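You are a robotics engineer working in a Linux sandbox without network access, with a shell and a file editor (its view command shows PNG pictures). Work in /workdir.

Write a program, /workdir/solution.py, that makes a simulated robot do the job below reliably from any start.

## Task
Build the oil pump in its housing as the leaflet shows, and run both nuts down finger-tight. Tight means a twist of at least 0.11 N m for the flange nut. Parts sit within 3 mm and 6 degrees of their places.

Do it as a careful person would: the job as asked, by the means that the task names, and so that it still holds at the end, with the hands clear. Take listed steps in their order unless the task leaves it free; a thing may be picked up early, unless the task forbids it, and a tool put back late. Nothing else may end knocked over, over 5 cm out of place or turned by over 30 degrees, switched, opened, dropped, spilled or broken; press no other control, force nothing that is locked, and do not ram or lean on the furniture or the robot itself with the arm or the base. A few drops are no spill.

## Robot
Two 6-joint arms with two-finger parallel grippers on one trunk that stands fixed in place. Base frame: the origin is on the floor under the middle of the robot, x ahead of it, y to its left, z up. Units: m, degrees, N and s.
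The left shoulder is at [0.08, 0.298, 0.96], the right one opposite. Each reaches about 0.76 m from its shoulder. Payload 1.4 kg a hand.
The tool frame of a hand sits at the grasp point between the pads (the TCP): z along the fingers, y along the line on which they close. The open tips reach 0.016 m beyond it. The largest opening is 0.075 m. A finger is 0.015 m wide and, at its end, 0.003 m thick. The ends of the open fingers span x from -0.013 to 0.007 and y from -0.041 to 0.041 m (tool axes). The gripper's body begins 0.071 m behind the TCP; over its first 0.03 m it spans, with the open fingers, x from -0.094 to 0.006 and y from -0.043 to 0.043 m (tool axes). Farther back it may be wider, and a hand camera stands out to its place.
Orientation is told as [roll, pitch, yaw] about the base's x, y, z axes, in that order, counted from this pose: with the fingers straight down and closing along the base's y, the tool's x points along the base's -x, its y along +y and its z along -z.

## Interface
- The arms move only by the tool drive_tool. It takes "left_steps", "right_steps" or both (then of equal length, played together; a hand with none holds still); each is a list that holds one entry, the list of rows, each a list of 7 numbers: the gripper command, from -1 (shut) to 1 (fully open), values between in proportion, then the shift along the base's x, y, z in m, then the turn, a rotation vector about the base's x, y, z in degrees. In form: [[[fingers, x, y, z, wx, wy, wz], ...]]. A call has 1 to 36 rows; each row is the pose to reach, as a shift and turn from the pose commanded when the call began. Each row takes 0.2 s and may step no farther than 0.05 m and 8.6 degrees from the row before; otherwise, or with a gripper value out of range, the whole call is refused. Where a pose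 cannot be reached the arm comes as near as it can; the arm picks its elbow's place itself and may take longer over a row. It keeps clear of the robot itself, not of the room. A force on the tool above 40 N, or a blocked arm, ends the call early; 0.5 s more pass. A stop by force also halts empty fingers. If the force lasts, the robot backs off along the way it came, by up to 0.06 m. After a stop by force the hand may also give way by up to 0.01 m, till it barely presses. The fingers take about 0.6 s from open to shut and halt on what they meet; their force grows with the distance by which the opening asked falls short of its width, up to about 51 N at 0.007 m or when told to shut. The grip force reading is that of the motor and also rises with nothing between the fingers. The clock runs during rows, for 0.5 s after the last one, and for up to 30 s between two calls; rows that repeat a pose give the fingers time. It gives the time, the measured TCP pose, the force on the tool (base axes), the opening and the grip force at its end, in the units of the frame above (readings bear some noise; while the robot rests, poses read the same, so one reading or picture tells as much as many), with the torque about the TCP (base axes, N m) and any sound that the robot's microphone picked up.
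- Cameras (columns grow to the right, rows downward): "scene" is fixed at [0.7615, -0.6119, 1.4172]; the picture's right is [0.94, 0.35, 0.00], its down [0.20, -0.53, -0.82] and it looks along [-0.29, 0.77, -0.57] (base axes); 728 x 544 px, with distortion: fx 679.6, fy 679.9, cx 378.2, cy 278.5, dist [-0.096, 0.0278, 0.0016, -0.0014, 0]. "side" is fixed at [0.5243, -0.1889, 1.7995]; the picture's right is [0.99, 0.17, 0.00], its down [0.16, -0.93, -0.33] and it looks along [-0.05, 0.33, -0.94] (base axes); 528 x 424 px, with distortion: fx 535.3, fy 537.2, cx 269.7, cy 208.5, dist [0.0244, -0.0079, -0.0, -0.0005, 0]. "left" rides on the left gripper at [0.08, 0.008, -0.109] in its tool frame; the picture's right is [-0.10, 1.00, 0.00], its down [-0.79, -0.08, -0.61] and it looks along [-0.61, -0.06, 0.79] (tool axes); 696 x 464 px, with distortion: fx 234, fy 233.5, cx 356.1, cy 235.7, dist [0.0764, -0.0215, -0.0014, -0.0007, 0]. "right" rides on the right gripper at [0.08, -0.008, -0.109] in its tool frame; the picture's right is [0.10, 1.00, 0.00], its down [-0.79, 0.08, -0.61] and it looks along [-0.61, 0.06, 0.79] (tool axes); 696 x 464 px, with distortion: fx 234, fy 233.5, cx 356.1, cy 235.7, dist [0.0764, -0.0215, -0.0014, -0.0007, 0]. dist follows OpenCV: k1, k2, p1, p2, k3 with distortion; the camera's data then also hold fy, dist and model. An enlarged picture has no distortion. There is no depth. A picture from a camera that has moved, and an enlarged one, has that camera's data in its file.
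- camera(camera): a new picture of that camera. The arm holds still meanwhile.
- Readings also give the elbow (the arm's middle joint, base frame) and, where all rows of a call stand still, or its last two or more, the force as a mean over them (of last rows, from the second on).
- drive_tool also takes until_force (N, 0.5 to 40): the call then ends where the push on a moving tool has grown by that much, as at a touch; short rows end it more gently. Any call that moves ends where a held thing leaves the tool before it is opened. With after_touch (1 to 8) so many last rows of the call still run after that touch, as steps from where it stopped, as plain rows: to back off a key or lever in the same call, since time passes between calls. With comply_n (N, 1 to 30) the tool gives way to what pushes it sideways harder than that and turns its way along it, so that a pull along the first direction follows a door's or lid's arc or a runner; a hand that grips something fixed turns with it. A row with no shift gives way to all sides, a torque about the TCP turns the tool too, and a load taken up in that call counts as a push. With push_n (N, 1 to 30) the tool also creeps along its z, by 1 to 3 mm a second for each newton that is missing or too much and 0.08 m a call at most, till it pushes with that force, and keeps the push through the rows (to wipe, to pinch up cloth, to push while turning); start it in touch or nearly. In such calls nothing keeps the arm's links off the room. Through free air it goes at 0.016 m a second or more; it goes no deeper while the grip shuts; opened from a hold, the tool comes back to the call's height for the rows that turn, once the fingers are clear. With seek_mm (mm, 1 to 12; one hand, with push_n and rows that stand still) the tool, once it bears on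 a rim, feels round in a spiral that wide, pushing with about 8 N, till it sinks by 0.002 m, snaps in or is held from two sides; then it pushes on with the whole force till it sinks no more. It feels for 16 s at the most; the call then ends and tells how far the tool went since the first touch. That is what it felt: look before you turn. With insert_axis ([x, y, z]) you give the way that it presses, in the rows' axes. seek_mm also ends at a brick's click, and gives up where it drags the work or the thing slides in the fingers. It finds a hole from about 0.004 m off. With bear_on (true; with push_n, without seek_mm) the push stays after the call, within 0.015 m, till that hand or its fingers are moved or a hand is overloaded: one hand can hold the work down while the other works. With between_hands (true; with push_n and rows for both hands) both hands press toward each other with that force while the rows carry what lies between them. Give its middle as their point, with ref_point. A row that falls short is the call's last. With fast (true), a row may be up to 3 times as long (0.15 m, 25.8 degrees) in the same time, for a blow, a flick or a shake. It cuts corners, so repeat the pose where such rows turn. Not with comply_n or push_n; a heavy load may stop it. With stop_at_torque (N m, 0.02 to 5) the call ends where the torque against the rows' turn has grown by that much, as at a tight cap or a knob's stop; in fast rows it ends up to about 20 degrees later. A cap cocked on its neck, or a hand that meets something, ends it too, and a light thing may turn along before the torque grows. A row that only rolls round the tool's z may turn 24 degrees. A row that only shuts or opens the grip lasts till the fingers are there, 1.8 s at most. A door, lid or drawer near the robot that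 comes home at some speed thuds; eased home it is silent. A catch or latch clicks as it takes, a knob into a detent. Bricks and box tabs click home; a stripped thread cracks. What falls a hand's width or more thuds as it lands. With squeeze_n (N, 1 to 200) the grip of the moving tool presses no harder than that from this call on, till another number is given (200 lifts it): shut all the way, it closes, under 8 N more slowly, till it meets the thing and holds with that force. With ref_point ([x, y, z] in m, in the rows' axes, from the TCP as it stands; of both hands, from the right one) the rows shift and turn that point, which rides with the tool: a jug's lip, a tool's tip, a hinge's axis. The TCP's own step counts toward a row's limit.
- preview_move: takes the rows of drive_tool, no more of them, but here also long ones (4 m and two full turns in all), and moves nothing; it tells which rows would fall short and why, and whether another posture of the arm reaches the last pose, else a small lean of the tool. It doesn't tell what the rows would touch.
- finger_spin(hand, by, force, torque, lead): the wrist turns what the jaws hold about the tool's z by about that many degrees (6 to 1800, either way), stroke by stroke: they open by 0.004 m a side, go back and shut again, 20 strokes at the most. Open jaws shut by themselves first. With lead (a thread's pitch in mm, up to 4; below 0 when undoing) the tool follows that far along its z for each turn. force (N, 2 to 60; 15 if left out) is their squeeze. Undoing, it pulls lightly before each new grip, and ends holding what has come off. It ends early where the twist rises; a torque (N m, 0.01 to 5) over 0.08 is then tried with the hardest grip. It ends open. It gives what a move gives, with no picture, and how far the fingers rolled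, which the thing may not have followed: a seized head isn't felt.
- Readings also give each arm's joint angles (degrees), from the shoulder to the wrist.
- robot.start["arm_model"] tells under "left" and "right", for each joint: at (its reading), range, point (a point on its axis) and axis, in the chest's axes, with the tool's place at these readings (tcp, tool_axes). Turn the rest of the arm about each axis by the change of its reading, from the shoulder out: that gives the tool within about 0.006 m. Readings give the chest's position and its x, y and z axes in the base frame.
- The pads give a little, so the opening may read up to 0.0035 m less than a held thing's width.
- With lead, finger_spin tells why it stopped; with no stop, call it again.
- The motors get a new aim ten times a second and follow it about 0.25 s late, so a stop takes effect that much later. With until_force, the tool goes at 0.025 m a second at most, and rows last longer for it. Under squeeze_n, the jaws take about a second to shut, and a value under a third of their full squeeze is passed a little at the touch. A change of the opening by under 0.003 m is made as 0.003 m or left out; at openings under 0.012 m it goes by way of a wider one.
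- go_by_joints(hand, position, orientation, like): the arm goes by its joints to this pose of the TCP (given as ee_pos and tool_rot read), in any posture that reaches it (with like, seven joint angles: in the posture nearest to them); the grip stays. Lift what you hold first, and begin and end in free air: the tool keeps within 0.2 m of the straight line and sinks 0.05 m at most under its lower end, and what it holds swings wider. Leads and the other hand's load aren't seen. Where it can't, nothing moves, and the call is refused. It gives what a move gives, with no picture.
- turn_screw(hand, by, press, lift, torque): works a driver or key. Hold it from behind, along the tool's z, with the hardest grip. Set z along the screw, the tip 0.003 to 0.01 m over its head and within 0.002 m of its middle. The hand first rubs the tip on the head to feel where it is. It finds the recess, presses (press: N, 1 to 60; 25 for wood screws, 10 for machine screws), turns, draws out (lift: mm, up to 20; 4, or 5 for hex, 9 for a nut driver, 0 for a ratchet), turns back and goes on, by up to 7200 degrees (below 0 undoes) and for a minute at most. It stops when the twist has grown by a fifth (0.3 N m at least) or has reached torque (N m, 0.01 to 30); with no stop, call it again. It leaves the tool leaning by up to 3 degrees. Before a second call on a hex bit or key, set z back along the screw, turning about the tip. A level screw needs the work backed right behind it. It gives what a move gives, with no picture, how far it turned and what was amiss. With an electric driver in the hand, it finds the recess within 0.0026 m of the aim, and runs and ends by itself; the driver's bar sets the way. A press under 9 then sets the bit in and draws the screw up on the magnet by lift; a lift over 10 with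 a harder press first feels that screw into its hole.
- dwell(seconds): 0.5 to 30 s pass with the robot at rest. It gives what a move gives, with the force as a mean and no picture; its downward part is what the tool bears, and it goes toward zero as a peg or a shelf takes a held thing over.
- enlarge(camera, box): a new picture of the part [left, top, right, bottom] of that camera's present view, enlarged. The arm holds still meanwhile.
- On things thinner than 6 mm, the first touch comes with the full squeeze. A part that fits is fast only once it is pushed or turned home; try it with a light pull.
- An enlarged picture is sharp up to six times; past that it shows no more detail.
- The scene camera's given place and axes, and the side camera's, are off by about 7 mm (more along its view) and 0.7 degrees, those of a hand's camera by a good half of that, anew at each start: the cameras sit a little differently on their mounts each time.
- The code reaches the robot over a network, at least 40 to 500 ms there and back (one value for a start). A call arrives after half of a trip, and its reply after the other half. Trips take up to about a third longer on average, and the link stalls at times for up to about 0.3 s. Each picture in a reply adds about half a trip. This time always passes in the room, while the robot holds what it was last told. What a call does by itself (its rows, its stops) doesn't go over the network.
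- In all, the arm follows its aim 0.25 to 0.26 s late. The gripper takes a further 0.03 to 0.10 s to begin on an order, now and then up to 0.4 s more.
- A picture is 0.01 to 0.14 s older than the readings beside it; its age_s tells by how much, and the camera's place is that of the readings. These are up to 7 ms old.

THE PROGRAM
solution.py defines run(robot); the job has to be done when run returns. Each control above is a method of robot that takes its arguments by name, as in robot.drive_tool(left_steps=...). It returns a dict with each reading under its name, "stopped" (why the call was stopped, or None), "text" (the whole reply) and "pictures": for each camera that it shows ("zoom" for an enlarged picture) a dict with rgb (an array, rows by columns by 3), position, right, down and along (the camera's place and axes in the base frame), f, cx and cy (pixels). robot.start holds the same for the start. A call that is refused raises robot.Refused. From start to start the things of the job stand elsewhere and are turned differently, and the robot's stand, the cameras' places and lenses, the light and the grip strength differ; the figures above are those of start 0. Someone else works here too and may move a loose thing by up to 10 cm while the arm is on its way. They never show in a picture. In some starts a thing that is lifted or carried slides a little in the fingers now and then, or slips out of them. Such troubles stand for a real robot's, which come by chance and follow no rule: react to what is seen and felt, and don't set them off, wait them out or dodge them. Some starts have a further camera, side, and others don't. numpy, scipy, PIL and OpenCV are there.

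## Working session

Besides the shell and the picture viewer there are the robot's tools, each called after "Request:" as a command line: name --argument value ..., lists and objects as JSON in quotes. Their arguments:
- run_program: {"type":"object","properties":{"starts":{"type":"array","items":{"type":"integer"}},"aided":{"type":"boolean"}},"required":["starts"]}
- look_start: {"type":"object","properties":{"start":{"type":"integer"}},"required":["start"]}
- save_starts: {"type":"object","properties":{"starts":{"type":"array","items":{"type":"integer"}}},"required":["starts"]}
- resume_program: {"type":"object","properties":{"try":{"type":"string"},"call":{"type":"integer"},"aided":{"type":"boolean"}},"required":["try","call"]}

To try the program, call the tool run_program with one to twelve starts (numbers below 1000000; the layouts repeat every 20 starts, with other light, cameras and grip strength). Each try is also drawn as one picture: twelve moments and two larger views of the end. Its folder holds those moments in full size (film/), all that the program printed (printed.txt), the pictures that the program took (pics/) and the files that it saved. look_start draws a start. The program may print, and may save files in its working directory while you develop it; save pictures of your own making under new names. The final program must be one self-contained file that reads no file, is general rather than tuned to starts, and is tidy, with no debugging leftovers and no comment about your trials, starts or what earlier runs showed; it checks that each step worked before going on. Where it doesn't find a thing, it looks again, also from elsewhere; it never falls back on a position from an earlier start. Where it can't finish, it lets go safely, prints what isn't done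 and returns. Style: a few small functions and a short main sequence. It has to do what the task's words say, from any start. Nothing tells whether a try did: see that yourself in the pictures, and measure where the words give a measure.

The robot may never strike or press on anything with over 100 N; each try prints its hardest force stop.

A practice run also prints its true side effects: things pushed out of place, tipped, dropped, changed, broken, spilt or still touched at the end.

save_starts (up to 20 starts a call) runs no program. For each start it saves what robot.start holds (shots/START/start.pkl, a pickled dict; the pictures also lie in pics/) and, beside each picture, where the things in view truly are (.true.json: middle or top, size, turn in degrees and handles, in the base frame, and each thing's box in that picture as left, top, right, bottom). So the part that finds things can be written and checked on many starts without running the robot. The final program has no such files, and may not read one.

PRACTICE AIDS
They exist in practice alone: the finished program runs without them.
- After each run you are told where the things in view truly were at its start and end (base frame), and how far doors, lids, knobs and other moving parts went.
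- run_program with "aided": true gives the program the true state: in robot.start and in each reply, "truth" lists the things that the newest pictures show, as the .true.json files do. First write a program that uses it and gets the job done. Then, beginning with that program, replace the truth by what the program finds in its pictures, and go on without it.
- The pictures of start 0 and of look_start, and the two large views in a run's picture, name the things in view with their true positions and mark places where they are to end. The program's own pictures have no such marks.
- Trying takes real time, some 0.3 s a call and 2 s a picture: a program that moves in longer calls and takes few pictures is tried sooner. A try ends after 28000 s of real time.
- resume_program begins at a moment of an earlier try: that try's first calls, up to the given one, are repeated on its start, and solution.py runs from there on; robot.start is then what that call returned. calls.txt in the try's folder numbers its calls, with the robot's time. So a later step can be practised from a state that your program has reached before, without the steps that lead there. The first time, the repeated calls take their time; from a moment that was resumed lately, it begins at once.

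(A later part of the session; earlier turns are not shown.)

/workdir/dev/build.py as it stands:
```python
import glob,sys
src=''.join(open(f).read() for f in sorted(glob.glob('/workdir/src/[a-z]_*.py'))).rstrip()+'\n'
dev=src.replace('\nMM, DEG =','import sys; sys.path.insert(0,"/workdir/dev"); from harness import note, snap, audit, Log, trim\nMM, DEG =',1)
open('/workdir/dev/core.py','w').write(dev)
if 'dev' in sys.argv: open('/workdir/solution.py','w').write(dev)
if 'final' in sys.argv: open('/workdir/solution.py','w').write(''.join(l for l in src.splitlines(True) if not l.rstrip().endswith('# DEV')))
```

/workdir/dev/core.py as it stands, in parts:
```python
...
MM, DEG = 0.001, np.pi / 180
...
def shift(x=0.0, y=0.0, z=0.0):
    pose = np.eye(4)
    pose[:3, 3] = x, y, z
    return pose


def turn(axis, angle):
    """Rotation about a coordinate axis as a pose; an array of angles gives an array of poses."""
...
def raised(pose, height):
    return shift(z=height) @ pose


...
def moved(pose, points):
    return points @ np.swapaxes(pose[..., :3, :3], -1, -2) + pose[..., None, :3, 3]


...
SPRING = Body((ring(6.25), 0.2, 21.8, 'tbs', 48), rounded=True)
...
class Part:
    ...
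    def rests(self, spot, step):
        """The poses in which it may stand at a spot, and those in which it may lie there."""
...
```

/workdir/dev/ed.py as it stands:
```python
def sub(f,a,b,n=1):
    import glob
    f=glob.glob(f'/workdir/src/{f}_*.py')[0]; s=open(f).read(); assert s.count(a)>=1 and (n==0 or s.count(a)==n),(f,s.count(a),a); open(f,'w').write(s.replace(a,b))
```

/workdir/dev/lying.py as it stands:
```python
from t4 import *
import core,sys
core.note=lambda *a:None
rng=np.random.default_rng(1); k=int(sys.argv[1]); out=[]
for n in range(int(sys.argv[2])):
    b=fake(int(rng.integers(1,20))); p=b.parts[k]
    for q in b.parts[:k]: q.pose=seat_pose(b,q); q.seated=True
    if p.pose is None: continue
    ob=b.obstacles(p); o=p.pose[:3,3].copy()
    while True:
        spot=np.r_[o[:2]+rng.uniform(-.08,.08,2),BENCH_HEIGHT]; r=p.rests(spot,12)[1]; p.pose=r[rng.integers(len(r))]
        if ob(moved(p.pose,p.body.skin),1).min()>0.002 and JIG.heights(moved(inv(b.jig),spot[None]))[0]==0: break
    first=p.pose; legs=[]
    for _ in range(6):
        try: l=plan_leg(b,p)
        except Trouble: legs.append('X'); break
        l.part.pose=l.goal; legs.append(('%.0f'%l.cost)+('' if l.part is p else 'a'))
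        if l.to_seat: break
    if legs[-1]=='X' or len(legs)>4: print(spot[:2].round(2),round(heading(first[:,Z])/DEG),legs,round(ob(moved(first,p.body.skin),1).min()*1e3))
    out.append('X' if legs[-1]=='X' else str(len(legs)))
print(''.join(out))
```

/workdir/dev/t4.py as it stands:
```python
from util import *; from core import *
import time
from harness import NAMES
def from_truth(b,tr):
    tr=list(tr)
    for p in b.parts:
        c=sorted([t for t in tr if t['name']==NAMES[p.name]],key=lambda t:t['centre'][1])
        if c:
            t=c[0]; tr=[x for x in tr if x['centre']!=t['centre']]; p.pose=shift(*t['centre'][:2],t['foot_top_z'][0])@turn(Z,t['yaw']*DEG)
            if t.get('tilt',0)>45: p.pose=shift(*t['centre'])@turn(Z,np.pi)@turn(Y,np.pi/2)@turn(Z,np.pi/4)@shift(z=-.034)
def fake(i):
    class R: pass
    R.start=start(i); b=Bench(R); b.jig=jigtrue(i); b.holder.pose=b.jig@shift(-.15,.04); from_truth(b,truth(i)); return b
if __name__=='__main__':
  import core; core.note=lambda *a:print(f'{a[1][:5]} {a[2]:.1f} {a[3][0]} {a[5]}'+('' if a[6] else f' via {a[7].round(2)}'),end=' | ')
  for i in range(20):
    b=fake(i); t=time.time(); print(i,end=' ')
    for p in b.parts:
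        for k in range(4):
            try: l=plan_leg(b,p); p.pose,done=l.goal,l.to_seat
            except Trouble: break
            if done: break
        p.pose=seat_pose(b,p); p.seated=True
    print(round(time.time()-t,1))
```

```bash
cd /workdir/runs; grep -E "plan|TROUBLE|shut|set down" 023_start336/log.txt | cut -c1-110 | sed -n 3,42p; echo; grep -E "recognise|TROUBLE" 023_start327/log.txt | cut -c1-150 | tail -7; ls 023_start327/snap | tail -6; grep -h -E "AT spring .* (8|9)[0-9]\.[0-9]$" -B12 023_start3{22,29,36,38}/log.txt | grep "recognise 13" | cut -c1-100
```

```text
[98 213] plan inner rotor 1.04 right 306 30 True [ 0.51 -0.08  0.76]
[110 242] shut 0.0112 [-0.29 -0.11 -0.79 -0.02  0.21  0.07]
[112 249] TROUBLE practice drop: inner rotor
[122 264] plan inner rotor 7.5333 left 318 63 True [ 0.51 -0.08  0.76]
[132 295] shut 0.011 [-0.43 -0.22  0.26 -0.16 -0.1  -0.16]
[134 301] TROUBLE practice drop: inner rotor
[175 383] plan inner rotor 8.8413 left 318 54 True [ 0.51 -0.08  0.76]
[175 383] plan inner rotor 8.8413 left 318 54 True [ 0.51 -0.08  0.76]
[193 427] shut 0.011 [-0.1   0.02  0.69  0.01  0.17  0.04]
[195 433] TROUBLE stopped in row 11 (left hand): the held thing left the tool; the commanded pose is now the m
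[204 449] plan inner rotor 6.1613 left 318 57 True [ 0.51 -0.08  0.76]
[215 479] shut 0.011 [-0.03  0.43  0.55 -0.11 -0.01 -0.05]
[325 688] plan plunger 2.6342 left 348 36 True [ 0.53 -0.03  0.78]
[338 717] shut 0.0124 [-0.25  0.73 -0.02  0.33  0.13  0.29]
[340 724] TROUBLE practice drop: plunger
[350 737] plan plunger 2.9665 left 24 36 True [ 0.53 -0.03  0.78]
[368 780] shut 0.0124 [-0.47  0.19 -1.08  0.36  0.34  0.2 ]
[409 862] plan spring 1.6611 right 42 30 True [ 0.53 -0.03  0.78]
[420 888] shut 0.0112 [-0.44 -0.37 -0.16  0.06  0.12 -0.02]
[422 894] TROUBLE practice drop: spring
[432 908] plan spring inf left 0 -90 True [ 0.53 -0.03  0.78]
[432 908] plan spring 55.5739 left 132 -78 False [ 0.32 -0.12  0.75]
[449 954] shut 0.0106 [ 0.13 -0.26 -0.26 -0.14  0.09  0.13]
[454 969] set down [ 0.73 -0.81  0.95 -0.02 -0.1   0.06]
[482 1034] plan spring 18.0034 right 312 57 True [ 0.53 -0.03  0.78]
[482 1034] plan spring 18.0034 right 312 57 True [ 0.53 -0.03  0.78]
[504 1083] TROUBLE the spring does not get between the fingers
[531 1146] plan spring 20.4062 right 318 57 True [ 0.53 -0.03  0.78]
[531 1146] plan spring 20.4062 right 318 57 True [ 0.53 -0.03  0.78]
[554 1198] shut 0.0113 [-0.99 -0.6  -2.19 -0.29 -0.12  0.08]
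[612 1314] plan cover 1.0734 right 102 30 True [ 0.51 -0.07  0.79]
[623 1340] shut 0.0245 [-0.6   0.04 -0.74 -0.06  0.27  0.06]
[624 1342] TROUBLE stopped in row 7 (right hand): the held thing left the tool; the commanded pose is now the 
[634 1356] plan cover 1.7376 right 72 30 True [ 0.51 -0.07  0.79]
[642 1381] shut 0.0236 [ 0.35 -0.06 -0.51 -0.16 -0.12 -0.23]
[644 1388] TROUBLE practice drop: cover
[654 1401] plan cover 1.6547 right 126 30 True [ 0.51 -0.07  0.79]
[665 1432] shut 0.0248 [-0.05 -0.08  0.22  0.14 -0.12  0.  ]
[699 1499] plan first nut 2.0498 right 330 30 True [ 0.53 -0.12  0.8 ]
[710 1525] shut 0.0121 [ 0.04 -0.44 -0.46  0.04  0.12  0.  ]

[762 1272] recognise 12 [0.6, 0.67] [[310.0, 162.0, 746.0], [311.0, 162.0, 746.0]]
[770 1285] recognise 12 [0.49, 0.55] [[330.0, 174.0, 746.0], [330.0, 172.0, 746.0]]
[774 1302] TROUBLE the spring is not to be seen
[780 1302] recognise 12 [0.61, 0.56] [[310.0, 162.0, 746.0], [311.0, 161.0, 746.0]]
[790 1317] recognise 12 [0.54, 0.72] [[310.0, 162.0, 746.0], [311.0, 162.0, 746.0]]
[798 1329] recognise 12 [0.5, 0.6] [[329.0, 175.0, 746.0], [330.0, 172.0, 746.0]]
[802 1346] TROUBLE the spring is not to be seen
0780_recognise_12.jpg
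0780_survey.jpg
0790_recognise_12.jpg
0790_survey.jpg
0798_recognise_12.jpg
0798_survey.jpg
```

```bash
cd /workdir/runs/023_start327/snap; python -c "
import cv2,numpy as np
a=[cv2.imread(f) for f in ('0780_recognise_12.jpg','0798_recognise_12.jpg')]
cv2.imwrite('/workdir/view/a.png',cv2.resize(np.vstack(a),None,fx=.75,fy=.75))"; cd ../..; grep -E "recognise 12" 023_start3{22,29,36,38}/log.txt | cut -c1-130
```

```text
023_start322/log.txt:[49 91] recognise 12 [0.67, 0.83] [[431.0, 26.0, 740.0], [430.0, 26.0, 740.0]]
023_start322/log.txt:[51 91] recognise 12 [0.29, 0.33] [[444.0, -69.0, 747.0], [442.0, -70.0, 747.0]]
023_start322/log.txt:[53 91] recognise 12 [0.91, 0.91] [[359.0, 246.0, 740.0], [360.0, 245.0, 740.0]]
023_start322/log.txt:[229 485] recognise 12 [0.95, 0.86] [[401.0, 226.0, 747.0], [403.0, 224.0, 747.0]]
023_start322/log.txt:[260 557] recognise 12 [0.89, 0.91] [[319.0, 140.0, 747.0], [320.0, 138.0, 747.0]]
023_start322/log.txt:[368 807] recognise 12 [0.82, 0.42] [[448.0, 12.0, 746.0], [447.0, 13.0, 746.0]]
023_start322/log.txt:[369 807] recognise 12 [0.47] [[475.0, -31.0, 754.0]]
023_start322/log.txt:[383 837] recognise 12 [0.47, 0.66] [[447.0, 14.0, 746.0], [447.0, 11.0, 746.0]]
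023_start329/log.txt:[51 75] recognise 12 [0.96, 0.88] [[601.0, 85.0, 740.0], [600.0, 86.0, 740.0]]
023_start329/log.txt:[53 75] recognise 12 [0.88, 0.83] [[457.0, 28.0, 740.0], [457.0, 27.0, 740.0]]
023_start329/log.txt:[262 429] recognise 12 [0.91, 0.92] [[439.0, 1.0, 747.0], [437.0, 3.0, 747.0]]
023_start329/log.txt:[339 556] recognise 12 [0.7, 0.64] [[666.0, 41.0, 746.0], [666.0, 41.0, 746.0]]
023_start329/log.txt:[348 569] recognise 12 [0.71, 0.64] [[666.0, 41.0, 746.0], [666.0, 42.0, 746.0]]
023_start329/log.txt:[381 638] recognise 12 [0.72, 0.55] [[317.0, -162.0, 746.0], [319.0, -164.0, 746.0]]
023_start329/log.txt:[391 651] recognise 12 [0.86, 0.6] [[320.0, -165.0, 746.0], [319.0, -164.0, 746.0]]
023_start336/log.txt:[49 91] recognise 12 [0.73, 0.83] [[380.0, -85.0, 740.0], [380.0, -87.0, 740.0]]
023_start336/log.txt:[51 91] recognise 12 [0.34, 0.31] [[379.0, -111.0, 747.0], [379.0, -115.0, 747.0]]
023_start336/log.txt:[53 91] recognise 12 [0.35, 0.35] [[374.0, -278.0, 747.0], [374.0, -281.0, 747.0]]
023_start336/log.txt:[55 91] recognise 12 [0.87, 0.89] [[532.0, 221.0, 740.0], [531.0, 221.0, 740.0]]
023_start336/log.txt:[350 737] recognise 12 [0.87, 0.88] [[529.0, 216.0, 740.0], [527.0, 217.0, 740.0]]
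023_start336/log.txt:[432 908] recognise 12 [0.72, 0.71] [[384.0, -83.0, 746.0], [383.0, -85.0, 746.0]]
023_start336/log.txt:[463 984] recognise 12 [0.65, 0.59] [[316.0, -116.0, 746.0], [315.0, -118.0, 746.0]]
023_start336/log.txt:[472 1001] recognise 12 [0.56, 0.66] [[306.0, -98.0, 746.0], [306.0, -97.0, 746.0]]
023_start336/log.txt:[478 1016] recognise 12 [0.62] [[315.0, -118.0, 746.0]]
023_start336/log.txt:[512 1094] recognise 12 [0.66, 0.6] [[316.0, -115.0, 746.0], [315.0, -118.0, 746.0]]
023_start336/log.txt:[521 1112] recognise 12 [0.56, 0.65] [[315.0, -118.0, 746.0], [315.0, -116.0, 746.0]]
023_start336/log.txt:[527 1127] recognise 12 [0.59] [[306.0, -98.0, 746.0]]
023_start338/log.txt:[51 79] recognise 12 [0.71, 0.9] [[455.0, -5.0, 740.0], [454.0, -7.0, 740.0]]
023_start338/log.txt:[53 79] recognise 12 [0.74, 0.86] [[448.0, 113.0, 740.0], [448.0, 114.0, 740.0]]
023_start338/log.txt:[315 492] recognise 12 [0.52, 0.94] [[406.0, 57.0, 747.0], [397.0, 62.0, 747.0]]
023_start338/log.txt:[344 551] recognise 12 [0.69, 0.94] [[373.0, 115.0, 747.0], [363.0, 123.0, 747.0]]
023_start338/log.txt:[423 688] recognise 12 [0.92, 0.85] [[387.0, -6.0, 740.0], [387.0, -7.0, 740.0]]
023_start338/log.txt:[436 712] recognise 12 [0.89, 0.85] [[337.0, -13.0, 740.0], [336.0, -13.0, 740.0]]
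```

View /workdir/view/a.png

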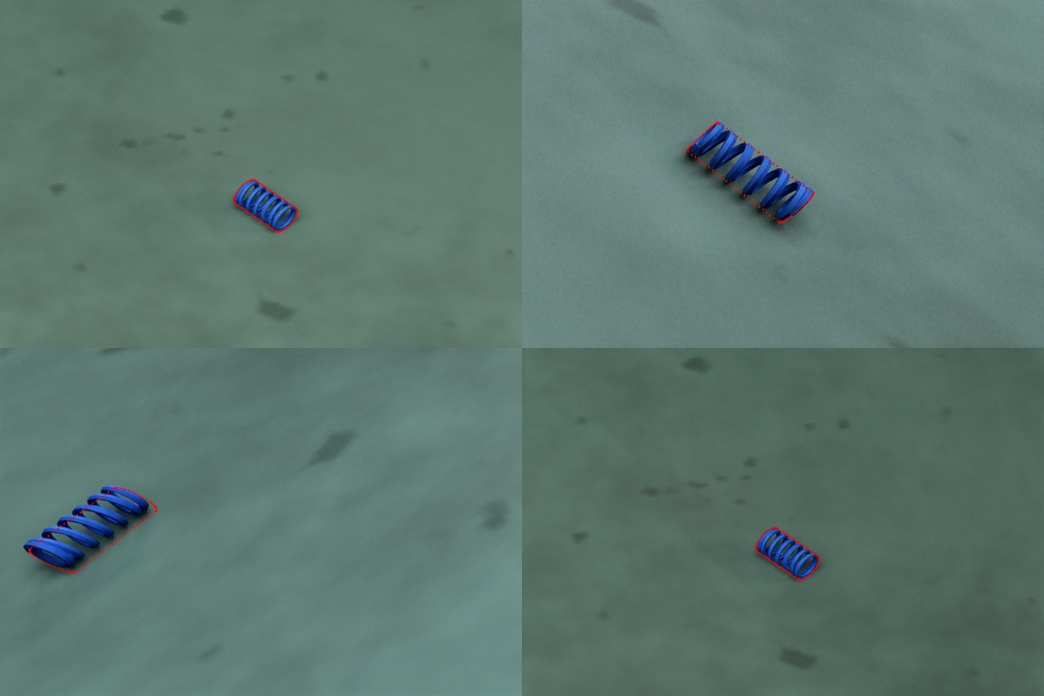

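```bash
cd /workdir/dev; cat > /tmp/e.py <<'E'
from ed import sub
sub('g','''        if quality > enough:
''','''        if quality > enough * (0.82 if part.body is SPRING else 1):  # a spring's outline has gaps
''')
sub('b','''        """The poses in which it may stand at a spot, and those in which it may lie there."""
        tall = self.body.high[Z] > 2 * self.body.high[X]
        standing = turn(Z, np.arange(0, self.period or 1, step) * DEG)
        lying = turn(Z, np.arange(0, 360 * tall, step) * DEG) @ turn(Y, 90 * DEG) @ turn(Z, 45 * DEG)
        return [[shift(*spot - [*pose[:2, :3] @ self.body.middle, moved(pose, self.body.skin)[:, Z].min() * lies]) @ pose
                 for pose in poses] for lies, poses in enumerate((standing, lying))]
''','''        """The poses in which it may stand or lie at a spot. The round parts are alike at both ends."""
        poses = list(turn(Z, np.arange(0, self.period or 1, 12) * DEG))
        if self.body.high[Z] > 2 * self.body.high[X]:
            lying = turn(Y, 90 * DEG) @ turn(Z, 45 * DEG)
            lying = raised(lying, -moved(lying, self.body.skin)[:, Z].min())
            poses += list(turn(Z, np.arange(96, 456 if self.period else 276, 12) * DEG) @ lying)
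        return [shift(*spot - [*pose[:2, :3] @ self.body.middle, 0]) @ pose for pose in poses]
''')
sub('b','def rests(self, spot, step):','def rests(self, spot):')
sub('g','sum(part.rests(spot, 12), [])','part.rests(spot)')
E
PYTHONPATH=.:$PYTHONPATH python /tmp/e.py; sed -i 's/r=p.rests(spot,12)\[1\]/r=[x for x in p.rests(spot) if x[2,2]<.5]/' lying.py; mv mode.json mode.off; python build.py dev; cp core.py core24.py; grep -n "rests(" core.py; python lying.py 3 5
```

```text
335:    def rests(self, spot):
1154:        quality, pose, part = max(((*recognise(bench, close, body, part.rests(spot)), part)
21111
```

Request:
run_program --starts '[400,412,432,411,419,414,410,408,405,418,407,452]'

```text
start 400: the program ran to its end; ended at 1742 s after 889 calls; force stops 0; side effects: none; picture: runs/024_start400/film.png
truly, at the start (base frame, m): outer rotor middle [0.551, 0.341, 0.75], turned 132.0 degrees; inner rotor middle [0.457, 0.005, 0.774], turned -114.0 degrees; relief plunger middle [0.368, 0.198, 0.75], turned 29.0 degrees; relief spring middle [0.385, 0.444, 0.751], turned -139.0 degrees; pump cover middle [0.679, 0.012, 0.752], turned 45.0 degrees; flange nut middle [0.62, 0.153, 0.745], turned -19.0 degrees; flange nut middle [0.529, 0.1, 0.745], turned -14.0 degrees
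truly, at the end (base frame, m): inner rotor middle [0.533, 0.203, 0.79], turned -44.0 degrees; pump cover middle [0.531, 0.206, 0.796], turned -45.0 degrees; flange nut middle [0.485, 0.226, 0.796], turned -5.0 degrees; flange nut middle [0.576, 0.184, 0.796], turned -61.0 degrees
Setback: something has been moved
Not done: tighten the second nut.

start 412: the program ran to its end; ended at 1704 s after 915 calls; force stops 0; side effects: none; picture: runs/024_start412/film.png
truly, at the start (base frame, m): outer rotor middle [0.395, 0.156, 0.75], turned -50.0 degrees; inner rotor middle [0.288, 0.146, 0.774], turned 50.0 degrees; relief plunger middle [0.52, 0.31, 0.75], turned -32.0 degrees; relief spring middle [0.633, 0.197, 0.751], turned -94.0 degrees; pump cover middle [0.616, 0.005, 0.752], turned -84.0 degrees; flange nut middle [0.372, 0.085, 0.745], turned 59.0 degrees; flange nut middle [0.435, -0.007, 0.745], turned -46.0 degrees; panel cover middle [0.49, -0.37, 0.768], turned -90.0 degrees; pump relay middle [0.63, -0.396, 0.764], turned -90.0 degrees; horn relay middle [0.63, -0.448, 0.764], turned -90.0 degrees; fan relay middle [0.63, -0.344, 0.764], turned -90.0 degrees; fan relay middle [0.63, -0.292, 0.764], turned -90.0 degrees
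truly, at the end (base frame, m): inner rotor middle [0.52, 0.066, 0.79], turned 93.0 degrees; pump cover middle [0.519, 0.069, 0.796], turned -90.0 degrees; flange nut middle [0.503, 0.117, 0.796], turned 53.0 degrees; flange nut middle [0.537, 0.023, 0.796], turned -72.0 degrees; panel cover middle [0.49, -0.37, 0.768], turned -90.0 degrees; horn relay middle [0.63, -0.448, 0.764], turned -90.0 degrees; pump relay middle [0.63, -0.396, 0.764], turned -90.0 degrees; fan relay middle [0.63, -0.344, 0.764], turned -90.0 degrees; fan relay middle [0.63, -0.292, 0.764], turned -90.0 degrees
The pump is built and both nuts are tight.

start 432: the program ran to its end; ended at 1668 s after 858 calls; force stops 0; side effects: none; picture: runs/024_start432/film.png
truly, at the start (base frame, m): outer rotor middle [0.395, 0.156, 0.75], turned -50.0 degrees; inner rotor middle [0.288, 0.146, 0.774], turned 50.0 degrees; relief plunger middle [0.52, 0.31, 0.75], turned -32.0 degrees; relief spring middle [0.633, 0.198, 0.751], turned -94.0 degrees; pump cover middle [0.616, 0.006, 0.752], turned -84.0 degrees; flange nut middle [0.371, 0.085, 0.745], turned 59.0 degrees; flange nut middle [0.435, -0.007, 0.745], turned -46.0 degrees; panel cover middle [0.49, -0.37, 0.768], turned -90.0 degrees; horn relay middle [0.63, -0.448, 0.764], turned -90.0 degrees; pump relay middle [0.63, -0.396, 0.764], turned -90.0 degrees; fan relay middle [0.63, -0.344, 0.764], turned -90.0 degrees; fan relay middle [0.63, -0.292, 0.764], turned -90.0 degrees
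truly, at the end (base frame, m): inner rotor middle [0.52, 0.066, 0.79], turned 92.0 degrees; pump cover middle [0.519, 0.069, 0.796], turned -90.0 degrees; flange nut middle [0.503, 0.117, 0.796], turned 54.0 degrees; flange nut middle [0.537, 0.023, 0.796], turned -21.0 degrees; panel cover middle [0.49, -0.37, 0.768], turned -90.0 degrees; horn relay middle [0.63, -0.448, 0.764], turned -90.0 degrees; pump relay middle [0.63, -0.396, 0.764], turned -90.0 degrees; fan relay middle [0.63, -0.344, 0.764], turned -90.0 degrees
Setback: something has been moved
The pump is built and both nuts are tight.

start 411: the program ran to its end; ended at 1493 s after 727 calls; force stops 0; side effects: none; picture: runs/024_start411/film.png
truly, at the start (base frame, m): outer rotor middle [0.387, 0.219, 0.75], turned -143.0 degrees; inner rotor middle [0.536, 0.272, 0.774], turned 134.0 degrees; relief plunger middle [0.483, 0.341, 0.75], turned -141.0 degrees; relief spring middle [0.403, -0.076, 0.751], turned 120.0 degrees; pump cover middle [0.625, 0.007, 0.752], turned -88.0 degrees; flange nut middle [0.303, -0.189, 0.745], turned -73.0 degrees; flange nut middle [0.504, 0.157, 0.745], turned -178.0 degrees; panel cover middle [0.49, -0.42, 0.768], turned -90.0 degrees; fan relay middle [0.63, -0.394, 0.764], turned -90.0 degrees; pump relay middle [0.63, -0.446, 0.764], turned -90.0 degrees; fan relay middle [0.63, -0.342, 0.764], turned -90.0 degrees; horn relay middle [0.63, -0.498, 0.764], turned -90.0 degrees
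truly, at the end (base frame, m): inner rotor middle [0.52, 0.016, 0.79], turned 91.0 degrees; pump cover middle [0.519, 0.02, 0.796], turned -90.0 degrees; flange nut middle [0.537, -0.027, 0.796], turned -26.0 degrees; flange nut middle [0.503, 0.067, 0.796], turned 157.0 degrees; panel cover middle [0.49, -0.42, 0.768], turned -90.0 degrees; horn relay middle [0.63, -0.498, 0.764], turned -90.0 degrees; pump relay middle [0.63, -0.446, 0.764], turned -90.0 degrees; fan relay middle [0.63, -0.394, 0.764], turned -90.0 degrees; fan relay middle [0.63, -0.342, 0.764], turned -90.0 degrees
Setback: something has been moved
The pump is built and both nuts are tight.

start 419: the program ran to its end; ended at 1736 s after 841 calls; force stops 0; side effects: none; picture: runs/024_start419/film.png
truly, at the start (base frame, m): outer rotor middle [0.517, -0.06, 0.75], turned -69.0 degrees; inner rotor middle [0.44, 0.229, 0.774], turned -163.0 degrees; relief plunger middle [0.639, 0.235, 0.75], turned -161.0 degrees; relief spring middle [0.506, 0.259, 0.751], turned 17.0 degrees; pump cover middle [0.418, -0.171, 0.752], turned 0.0 degrees; flange nut middle [0.437, 0.076, 0.745], turned 40.0 degrees; flange nut middle [0.465, 0.169, 0.745], turned -9.0 degrees; panel cover middle [0.49, -0.37, 0.768], turned -90.0 degrees; horn relay middle [0.63, -0.448, 0.764], turned -90.0 degrees; pump relay middle [0.63, -0.396, 0.764], turned -90.0 degrees; fan relay middle [0.63, -0.344, 0.764], turned -90.0 degrees; fan relay middle [0.63, -0.292, 0.764], turned -90.0 degrees
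truly, at the end (base frame, m): inner rotor middle [0.52, 0.067, 0.79], turned -179.0 degrees; pump cover middle [0.52, 0.071, 0.796], turned -90.0 degrees; flange nut middle [0.537, 0.023, 0.796], turned 46.0 degrees; flange nut middle [0.503, 0.117, 0.796], turned 24.0 degrees; panel cover middle [0.49, -0.37, 0.768], turned -90.0 degrees; horn relay middle [0.63, -0.448, 0.764], turned -90.0 degrees; pump relay middle [0.63, -0.396, 0.764], turned -90.0 degrees; fan relay middle [0.63, -0.344, 0.764], turned -90.0 degrees
Setback: something has been moved
The pump is built and both nuts are tight.

start 414: the program ran to its end; ended at 1732 s after 873 calls; force stops 0; side effects: none; picture: runs/024_start414/film.png
truly, at the start (base frame, m): outer rotor middle [0.642, -0.073, 0.75], turned -111.0 degrees; inner rotor middle [0.474, 0.153, 0.753], turned -89.0 degrees; relief plunger middle [0.564, 0.196, 0.75], turned -156.0 degrees; relief spring middle [0.671, 0.027, 0.751], turned 116.0 degrees; pump cover middle [0.416, 0.043, 0.752], turned 76.0 degrees; flange nut middle [0.526, -0.233, 0.745], turned 8.0 degrees; flange nut middle [0.405, -0.3, 0.745], turned -98.0 degrees
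truly, at the end (base frame, m): inner rotor middle [0.52, -0.034, 0.79], turned 0.0 degrees; pump cover middle [0.519, -0.031, 0.796], turned -90.0 degrees; flange nut middle [0.503, 0.017, 0.796], turned -6.0 degrees; flange nut middle [0.537, -0.077, 0.796], turned -75.0 degrees; panel cover middle [0.49, -0.47, 0.768], turned -90.0 degrees; pump relay middle [0.63, -0.496, 0.764], turned -90.0 degrees; horn relay middle [0.63, -0.548, 0.764], turned -90.0 degrees; fan relay middle [0.63, -0.444, 0.764], turned -90.0 degrees; fan relay middle [0.63, -0.392, 0.764], turned -90.0 degrees
The pump is built and both nuts are tight.

start 410: the program ran to its end; ended at 1764 s after 782 calls; force stops 0; side effects: none; picture: runs/024_start410/film.png
truly, at the start (base frame, m): outer rotor middle [0.425, 0.131, 0.75], turned 42.0 degrees; inner rotor middle [0.349, -0.191, 0.774], turned -150.0 degrees; relief plunger middle [0.432, -0.231, 0.75], turned 155.0 degrees; relief spring middle [0.555, 0.11, 0.751], turned -142.0 degrees; pump cover middle [0.618, -0.259, 0.752], turned 84.0 degrees; flange nut middle [0.485, 0.031, 0.745], turned -112.0 degrees; flange nut middle [0.385, -0.298, 0.745], turned 1.0 degrees; panel cover middle [0.49, -0.57, 0.768], turned -90.0 degrees
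truly, at the end (base frame, m): inner rotor middle [0.52, -0.134, 0.79], turned 179.0 degrees; pump cover middle [0.52, -0.13, 0.796], turned -90.0 degrees; flange nut middle [0.503, -0.083, 0.796], turned -137.0 degrees; flange nut middle [0.537, -0.177, 0.796], turned 17.0 degrees; panel cover middle [0.49, -0.57, 0.768], turned -90.0 degrees; fan relay middle [0.63, -0.492, 0.764], turned -90.0 degrees; fan relay middle [0.63, -0.544, 0.764], turned -90.0 degrees; pump relay middle [0.63, -0.596, 0.764], turned -90.0 degrees; horn relay middle [0.63, -0.648, 0.764], turned -90.0 degrees
Setback: something has been moved
The pump is built and both nuts are tight.

start 408: the program ran to its end; ended at 2100 s after 1049 calls; force stops 0; side effects: none; picture: runs/024_start408/film.png
truly, at the start (base frame, m): outer rotor middle [0.358, 0.14, 0.75], turned -106.0 degrees; inner rotor middle [0.669, -0.093, 0.774], turned -99.0 degrees; relief plunger middle [0.502, 0.146, 0.75], turned 104.0 degrees; relief spring middle [0.602, 0.022, 0.751], turned -113.0 degrees; pump cover middle [0.348, 0.024, 0.752], turned -50.0 degrees; flange nut middle [0.642, -0.157, 0.745], turned 82.0 degrees; flange nut middle [0.453, -0.034, 0.745], turned -123.0 degrees; panel cover middle [0.49, -0.47, 0.768], turned -90.0 degrees; fan relay middle [0.63, -0.444, 0.764], turned -90.0 degrees; fan relay middle [0.63, -0.392, 0.764], turned -90.0 degrees; pump relay middle [0.63, -0.496, 0.764], turned -90.0 degrees; horn relay middle [0.63, -0.548, 0.764], turned -90.0 degrees
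truly, at the end (base frame, m): inner rotor middle [0.52, -0.034, 0.79], turned -90.0 degrees; pump cover middle [0.519, -0.03, 0.796], turned -90.0 degrees; flange nut middle [0.537, -0.077, 0.796], turned 45.0 degrees; flange nut middle [0.503, 0.017, 0.796], turned -172.0 degrees; panel cover middle [0.49, -0.47, 0.768], turned -90.0 degrees; pump relay middle [0.63, -0.496, 0.764], turned -90.0 degrees; fan relay middle [0.63, -0.444, 0.764], turned -90.0 degrees; horn relay middle [0.63, -0.548, 0.764], turned -90.0 degrees; fan relay middle [0.63, -0.392, 0.764], turned -90.0 degrees
Setback: stopped in row 5 (left hand): the held thing left the tool; the commanded pose is now the measured one
Setback: the plunger was missed by the grip
Setback: the plunger was missed by the grip
Setback: the plunger was missed by the grip
Setback: something has been moved
The pump is built and both nuts are tight.

start 405: the program ran to its end; ended at 1772 s after 799 calls; force stops 0; side effects: none; picture: runs/024_start405/film.png
truly, at the start (base frame, m): outer rotor middle [0.326, -0.222, 0.75], turned -73.0 degrees; inner rotor middle [0.508, -0.147, 0.774], turned 68.0 degrees; relief plunger middle [0.32, 0.2, 0.75], turned 140.0 degrees; relief spring middle [0.337, 0.16, 0.751], turned -63.0 degrees; pump cover middle [0.595, -0.183, 0.752], turned -96.0 degrees; flange nut middle [0.476, -0.224, 0.745], turned -100.0 degrees; flange nut middle [0.427, -0.206, 0.745], turned -17.0 degrees; panel cover middle [0.49, -0.47, 0.768], turned -90.0 degrees; fan relay middle [0.63, -0.392, 0.764], turned -90.0 degrees
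truly, at the end (base frame, m): inner rotor middle [0.52, -0.034, 0.79], turned 91.0 degrees; pump cover middle [0.52, -0.031, 0.796], turned -90.0 degrees; flange nut middle [0.503, 0.017, 0.796], turned -59.0 degrees; flange nut middle [0.537, -0.077, 0.796], turned -15.0 degrees; panel cover middle [0.49, -0.47, 0.768], turned -90.0 degrees; pump relay middle [0.63, -0.496, 0.764], turned -90.0 degrees; fan relay middle [0.63, -0.444, 0.764], turned -90.0 degrees; horn relay middle [0.63, -0.548, 0.764], turned -90.0 degrees; fan relay middle [0.63, -0.392, 0.764], turned -90.0 degrees
Setback: stopped in row 20 (right hand): the held thing left the tool; the commanded pose is now the measured one
The pump is built and both nuts are tight.

start 418: the program ran to its end; ended at 1931 s after 796 calls; force stops 0; side effects: none; picture: runs/024_start418/film.png
truly, at the start (base frame, m): outer rotor middle [0.628, 0.018, 0.75], turned 119.0 degrees; inner rotor middle [0.387, 0.196, 0.774], turned -36.0 degrees; relief plunger middle [0.449, 0.116, 0.75], turned -53.0 degrees; relief spring middle [0.455, -0.005, 0.751], turned 22.0 degrees; pump cover middle [0.46, -0.186, 0.752], turned 106.0 degrees; flange nut middle [0.443, 0.065, 0.745], turned 76.0 degrees; flange nut middle [0.406, 0.096, 0.745], turned 159.0 degrees; panel cover middle [0.49, -0.47, 0.768], turned -90.0 degrees
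truly, at the end (base frame, m): inner rotor middle [0.52, -0.033, 0.79], turned -90.0 degrees; pump cover middle [0.519, -0.03, 0.796], turned -90.0 degrees; flange nut middle [0.503, 0.017, 0.796], turned 42.0 degrees; flange nut middle [0.537, -0.077, 0.796], turned 103.0 degrees; panel cover middle [0.49, -0.47, 0.768], turned -90.0 degrees; pump relay middle [0.63, -0.496, 0.764], turned -90.0 degrees; fan relay middle [0.63, -0.444, 0.764], turned -90.0 degrees; horn relay middle [0.63, -0.548, 0.764], turned -90.0 degrees; fan relay middle [0.63, -0.392, 0.764], turned -90.0 degrees
The pump is built and both nuts are tight.

start 407: the program ran to its end; ended at 1466 s after 716 calls; force stops 0; side effects: none; picture: runs/024_start407/film.png
truly, at the start (base frame, m): outer rotor middle [0.465, 0.148, 0.75], turned 137.0 degrees; inner rotor middle [0.411, 0.329, 0.774], turned -112.0 degrees; relief plunger middle [0.406, 0.261, 0.75], turned 122.0 degrees; relief spring middle [0.567, 0.286, 0.751], turned 136.0 degrees; pump cover middle [0.471, -0.137, 0.752], turned -109.0 degrees; flange nut middle [0.623, -0.198, 0.745], turned -93.0 degrees; flange nut middle [0.578, -0.194, 0.745], turned 106.0 degrees; panel cover middle [0.49, -0.42, 0.768], turned -90.0 degrees; pump relay middle [0.63, -0.446, 0.764], turned -90.0 degrees; horn relay middle [0.63, -0.498, 0.764], turned -90.0 degrees; fan relay middle [0.63, -0.394, 0.764], turned -90.0 degrees; fan relay middle [0.63, -0.342, 0.764], turned -90.0 degrees
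truly, at the end (base frame, m): inner rotor middle [0.52, 0.016, 0.79], turned 180.0 degrees; pump cover middle [0.519, 0.019, 0.796], turned -90.0 degrees; flange nut middle [0.503, 0.067, 0.796], turned -62.0 degrees; flange nut middle [0.537, -0.027, 0.796], turned 105.0 degrees; panel cover middle [0.49, -0.42, 0.768], turned -90.0 degrees; horn relay middle [0.63, -0.498, 0.764], turned -90.0 degrees; pump relay middle [0.63, -0.446, 0.764], turned -90.0 degrees; fan relay middle [0.63, -0.394, 0.764], turned -90.0 degrees; fan relay middle [0.63, -0.342, 0.764], turned -90.0 degrees
The pump is built and both nuts are tight.

start 452: the program ran to its end; ended at 1748 s after 890 calls; force stops 0; side effects: none; picture: runs/024_start452/film.png
truly, at the start (base frame, m): outer rotor middle [0.395, 0.156, 0.75], turned -50.0 degrees; inner rotor middle [0.288, 0.146, 0.774], turned 50.0 degrees; relief plunger middle [0.52, 0.31, 0.75], turned -32.0 degrees; relief spring middle [0.633, 0.198, 0.751], turned -94.0 degrees; pump cover middle [0.616, 0.006, 0.752], turned -84.0 degrees; flange nut middle [0.371, 0.085, 0.745], turned 59.0 degrees; flange nut middle [0.435, -0.007, 0.745], turned -46.0 degrees; panel cover middle [0.49, -0.37, 0.768], turned -90.0 degrees; horn relay middle [0.63, -0.448, 0.764], turned -90.0 degrees; pump relay middle [0.63, -0.396, 0.764], turned -90.0 degrees; fan relay middle [0.63, -0.344, 0.764], turned -90.0 degrees; fan relay middle [0.63, -0.292, 0.764], turned -90.0 degrees
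truly, at the end (base frame, m): inner rotor middle [0.52, 0.066, 0.79], turned 91.0 degrees; pump cover middle [0.519, 0.069, 0.796], turned -90.0 degrees; flange nut middle [0.503, 0.117, 0.796], turned 54.0 degrees; flange nut middle [0.537, 0.023, 0.796], turned -74.0 degrees; panel cover middle [0.49, -0.37, 0.768], turned -90.0 degrees; horn relay middle [0.63, -0.448, 0.764], turned -90.0 degrees; pump relay middle [0.63, -0.396, 0.764], turned -90.0 degrees; fan relay middle [0.63, -0.344, 0.764], turned -90.0 degrees
Setback: stopped in row 6 (left hand): the held thing left the tool; the commanded pose is now the measured one
Setback: stopped in row 7 (left hand): the held thing left the tool; the commanded pose is now the measured one
The pump is built and both nuts are tight.
```

```bash
cd /workdir/dev; ./nutstat 024 | cut -c1-200; cd ../runs; awk '/DONE tighten the first/{f=1} f' 024_start400/log.txt | grep -E "stroke|tighten|TROUBLE|refit" | cut -c1-150 | sed -n 22,75p
```

```text
024_start400 0/120/336/30 h51.62 120->95 x14 n0/19 | 
024_start405 1/120/60/30 h51.34 120->103 x12 n0/19 |  0/120/0/36 h51.52 124->119 x6 n0/20 | 
024_start407 1/120/66/30 h51.89 121->98 x10 n0/19 |  0/180/336/24 h51.42 145->141 x6 n0/14 | 
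024_start408 1/120/60/30 h51.54 120->104 x12 n0/19 |  0/120/0/30 h51.57 70->66 x6 n0/20 | 
024_start410 1/180/18/24 h51.29 182->177 x6 n0/14 |  1/180/30/24 h51.52 136->132 x4 n0/14 | 
024_start411 1/120/66/36 h51.66 90->86 x6 n0/20 |  0/180/336/24 h51.57 181->179 x4 n0/14 | 
024_start412 1/60/96/36 h51.56 13->10 x4 n0/38 |  0/180/342/18 h51.38 132->130 x4 n0/14 | 
024_start414 1/120/60/30 h51.30 121->103 x12 n0/19 |  0/120/0/36 h51.55 115->113 x4 n0/20 | 
024_start418 1/120/60/30 h50.78 120->101 x12 n0/19 |  0/120/0/36 h51.12 120->99 x20 n0/19 | 
024_start419 0/120/0/30 h51.52 121->103 x12 n0/19 |  0/180/336/24 0/180/342/30 0/180/336/12 h51.40 171->166 x6 n0/16 | 
024_start432 1/60/96/36 h51.61 7->2 x6 n0/38 |  0/180/342/18 h51.50 133->131 x4 n0/14 | 
024_start452 1/60/96/36 h51.55 10->8 x4 n0/38 |  0/180/342/18 h51.49 133->131 x4 n1/14 | 
[636 1282] refit second nut [0.87] [-0.   -0.01 -0.02  0.01 -0.01 -0.23]
[638 1294] stroke 53.5894 179.0335 -0.3516 0.012
[641 1301] refit second nut [0.79] [-0.01  0.01  0.03  0.05  0.01 -0.45]
[643 1313] stroke 52.9985 179.1397 -0.0395 0.012
[646 1320] refit second nut [0.87] [-0.01 -0.01 -0.    0.02  0.   -0.57]
[648 1332] stroke 52.3721 179.4549 0.138 0.012
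[651 1339] refit second nut [0.87] [ 0.01 -0.    0.02  0.05 -0.01 -0.32]
[654 1348] tighten 2 138.4802 [0.03, -0.05, 0.19] 0.012
[655 1349] tighten 4 137.1866 [0.0, 0.17, 0.34] 0.012
[656 1350] tighten 6 135.387 [0.01, 0.01, 0.4] 0.012
[657 1351] tighten 8 133.4391 [0.04, 0.07, 0.39] 0.012
[658 1352] tighten 10 131.6115 [0.01, 0.09, 0.48] 0.012
[658 1352] stroke 51.7694 179.6337 131.6115 0.012
[662 1356] refit second nut [0.85] [-0.01  0.07  0.01 -0.03  0.03  0.64]
[665 1360] tighten 2 129.8029 [-0.03, 0.01, 0.14] 0.012
[666 1361] tighten 4 129.3183 [0.11, 0.02, 0.44] 0.012
[666 1361] stroke 51.6113 131.2057 129.3183 0.012
[671 1368] refit second nut [0.88] [-0.47  0.12  1.18 -0.14  0.06 -0.14]
[677 1375] strokes 6.4141 0 180 306 18
[680 1386] refit second nut [0.89] [ 0.46 -0.15 -1.17  0.14  0.08 -0.05]
[684 1393] refit second nut [0.9] [-0.02  0.05 -0.03 -0.07  0.01 -0.51]
[688 1399] tighten 2 128.2016 [0.12, 0.08, 0.22] 0.012
[689 1400] tighten 4 127.5076 [0.08, 0.1, 0.46] 0.012
[689 1400] stroke 51.585 129.2333 127.5076 0.012
[694 1406] refit second nut [0.86] [-0.42  0.1   1.21 -0.08 -0.13  0.79]
[700 1413] strokes 6.9225 0 180 306 36
[703 1425] refit second nut [0.9] [ 0.43 -0.11 -1.16  0.12  0.13  0.12]
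[709 1435] refit second nut [0.95] [ 0.03  0.   -0.03  0.03  0.   -0.63]
[713 1441] tighten 2 126.9751 [0.09, 0.18, 0.38] 0.012
[714 1442] tighten 4 125.8122 [0.07, 0.07, 0.47] 0.012
[714 1442] stroke 51.6008 127.8761 125.8122 0.012
[719 1449] refit second nut [0.86] [-0.49  0.11  1.21 -0.09 -0.05  1.68]
[725 1456] strokes 7.2605 0 180 300 6
[728 1467] refit second nut [0.91] [ 0.44 -0.21 -1.08  0.14  0.03 -0.32]
[733 1476] refit second nut [0.84] [ 0.01  0.13 -0.11 -0.07 -0.   -0.6 ]
[740 1486] tighten 2 132.0839 [0.12, 0.05, 0.35] 0.012
[741 1488] tighten 4 131.3189 [0.08, 0.06, 0.48] 0.012
[741 1488] stroke 51.6126 132.6086 131.3189 0.012
[746 1494] refit second nut [0.86] [-0.42  0.09  1.12 -0.03  0.02  1.64]
[752 1501] strokes 7.8538 0 180 306 36
[755 1513] refit second nut [0.92] [ 0.42 -0.11 -1.09  0.09  0.05  0.04]
[759 1520] refit second nut [0.98] [ 0.04  0.01 -0.03 -0.01 -0.   -0.65]
[763 1526] tighten 2 125.6281 [0.16, 0.08, 0.4] 0.012
[764 1527] tighten 4 124.4874 [0.07, 0.09, 0.51] 0.012
[764 1527] stroke 51.6059 126.5702 124.4874 0.012
[769 1534] refit second nut [0.88] [-0.4   0.09  0.98 -0.06  0.04  2.13]
[775 1542] strokes 8.1753 0 180 318 6
[778 1553] refit second nut [0.93] [ 0.37 -0.11 -0.92  0.12  0.01  0.52]
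[782 1559] refit second nut [0.88] [ 0.03 -0.04  0.    0.1  -0.04 -0.42]
[785 1564] tighten 2 172.9112 [-0.03, 0.02, 0.26] 0.012
[786 1565] tighten 4 171.8086 [-0.05, -0.19, 0.52] 0.012
[786 1565] stroke 51.6621 175.16 171.8086 0.012
[791 1574] refit second nut [0.87] [-0.41  0.16  1.01 -0.31 -0.1   2.83]
[797 1581] strokes 8.7803 0 180 306 36
```

```bash
cd /workdir/runs; awk '/DONE fit the inner/{f=1} /DONE fit the plunger/{f=0} f' 024_start408/log.txt | grep -E "plan|TROUBLE|shut|at grip|refit|AT plunger|recognise" | cut -c1-150 | head -50
```

```text
[261 448]   AT plunger [-176.7, -17.0, 10.3] 90.9 0.1
[261 448] plan plunger 2.041 left 342 30 True [0.54 0.01 0.78]
[266 459] refit plunger [0.88] [-1.82  0.57  1.18  0.02 -0.25  0.4 ]
[268 463] refit plunger [0.91] [-0.53 -1.21 -0.5  -0.01  0.21 -0.41]
[278 479] at grip [-0.21  0.34 -1.    0.16  0.19 -0.19]
[279 480] shut 0.0125 [-0.24  0.38 -1.    0.17  0.2  -0.19]
[281 485] TROUBLE stopped in row 5 (left hand): the held thing left the tool; the commanded pose is now the measured one
[292 497] recognise 12 [0.83, 0.84] [[497.0, 127.0, 747.0], [499.0, 127.0, 747.0]]
[292 497]   AT plunger [-151.6, -24.8, 6.9] 70.4 90.1
[292 497] plan plunger inf left 0 -90 True [0.54 0.01 0.78]
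[292 497] plan plunger 40.1566 left 318 90 False [0.32 0.24 0.75]
[297 518] refit plunger [0.92] [-1.09  0.58  1.18  0.32 -0.11  0.04]
[300 524] refit plunger [0.9] [-0.3  -1.51  0.21  0.07 -0.02 -0.24]
[302 527] at grip [-0.19  0.18 -0.16  0.15 -0.   -0.04]
[303 529] shut 0.0125 [-0.09  0.22 -0.15  0.17 -0.03 -0.04]
[306 538] refit plunger [0.97] [-0.16  0.39  0.18 -0.02  0.31 -0.01]
[318 555] recognise 12 [0.88, 0.88] [[339.0, 243.0, 747.0], [340.0, 243.0, 747.0]]
[318 555]   AT plunger [-274.5, -190.0, 6.9] 10.2 89.8
[318 555] plan plunger inf left 0 -90 True [0.54 0.01 0.78]
[318 555] plan plunger 47.1593 left 138 -78 False [0.32 0.24 0.75]
[323 574] refit plunger [0.94] [-1.73  0.71  1.9  -0.02 -0.08  0.02]
[325 578] refit plunger [0.86] [-0.32 -0.43 -0.13 -0.03  0.11 -0.11]
[325 578] at grip [ 0.16 -0.32 -0.16 -0.07 -0.07  0.07]
[326 580] shut 0.0 [-2.05  0.94 -2.8   0.16  0.55  0.22]
[327 581] TROUBLE the plunger was missed by the grip
[335 588] recognise 12 [0.92, 0.93] [[343.0, 247.0, 747.0], [344.0, 247.0, 747.0]]
[335 588]   AT plunger [-276.8, -185.2, 7.0] 20.7 90.0
[335 588] plan plunger inf left 0 -90 True [0.54 0.01 0.78]
[335 588] plan plunger 48.9503 left 132 -78 False [0.32 0.24 0.75]
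[340 609] refit plunger [0.92] [-1.92  0.52  2.07 -0.06  0.13 -0.06]
[343 614] refit plunger [0.9] [-0.05  0.02 -0.14  0.   -0.01 -0.06]
[345 618] at grip [ 0.41  0.42  0.48  0.09 -0.39  0.13]
[346 619] shut 0.0 [-2.42  1.04 -3.56  0.24  0.33  0.12]
[347 620] TROUBLE the plunger was missed by the grip
[355 628] recognise 12 [0.9, 0.91] [[359.0, 206.0, 747.0], [360.0, 205.0, 747.0]]
[355 628]   AT plunger [-235.5, -169.6, 7.0] 20.8 90.0
[355 628] plan plunger inf left 0 -90 True [0.54 0.01 0.78]
[355 628] plan plunger 47.775 left 138 -78 False [0.32 0.24 0.75]
[360 648] refit plunger [0.9] [-1.65  0.78  1.9  -0.02  0.09 -0.03]
[363 654] refit plunger [0.95] [-0.13  0.28 -0.25  0.01 -0.04  0.1 ]
[364 656] at grip [-0.02  0.    0.46 -0.04 -0.06  0.21]
[365 657] shut 0.0 [-5.38  1.97 -5.21  0.38  1.01  0.23]
[366 658] TROUBLE the plunger was missed by the grip
[374 666] recognise 12 [0.91, 0.92] [[385.0, 133.0, 747.0], [385.0, 132.0, 747.0]]
[374 666]   AT plunger [-162.9, -143.8, 7.0] 18.9 90.1
[374 666] plan plunger 25.2995 left 126 -42 True [0.54 0.01 0.78]
[374 666] plan plunger 25.2995 left 126 -42 True [0.54 0.01 0.78]
[379 686] refit plunger [0.89] [-2.09  0.97  2.    0.03 -0.01 -0.01]
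[382 692] refit plunger [0.86] [-0.81 -0.71 -0.27  0.02 -0.02 -0.02]
[382 692] at grip [-0.4   0.04 -0.78 -0.01 -0.21  0.29]
```

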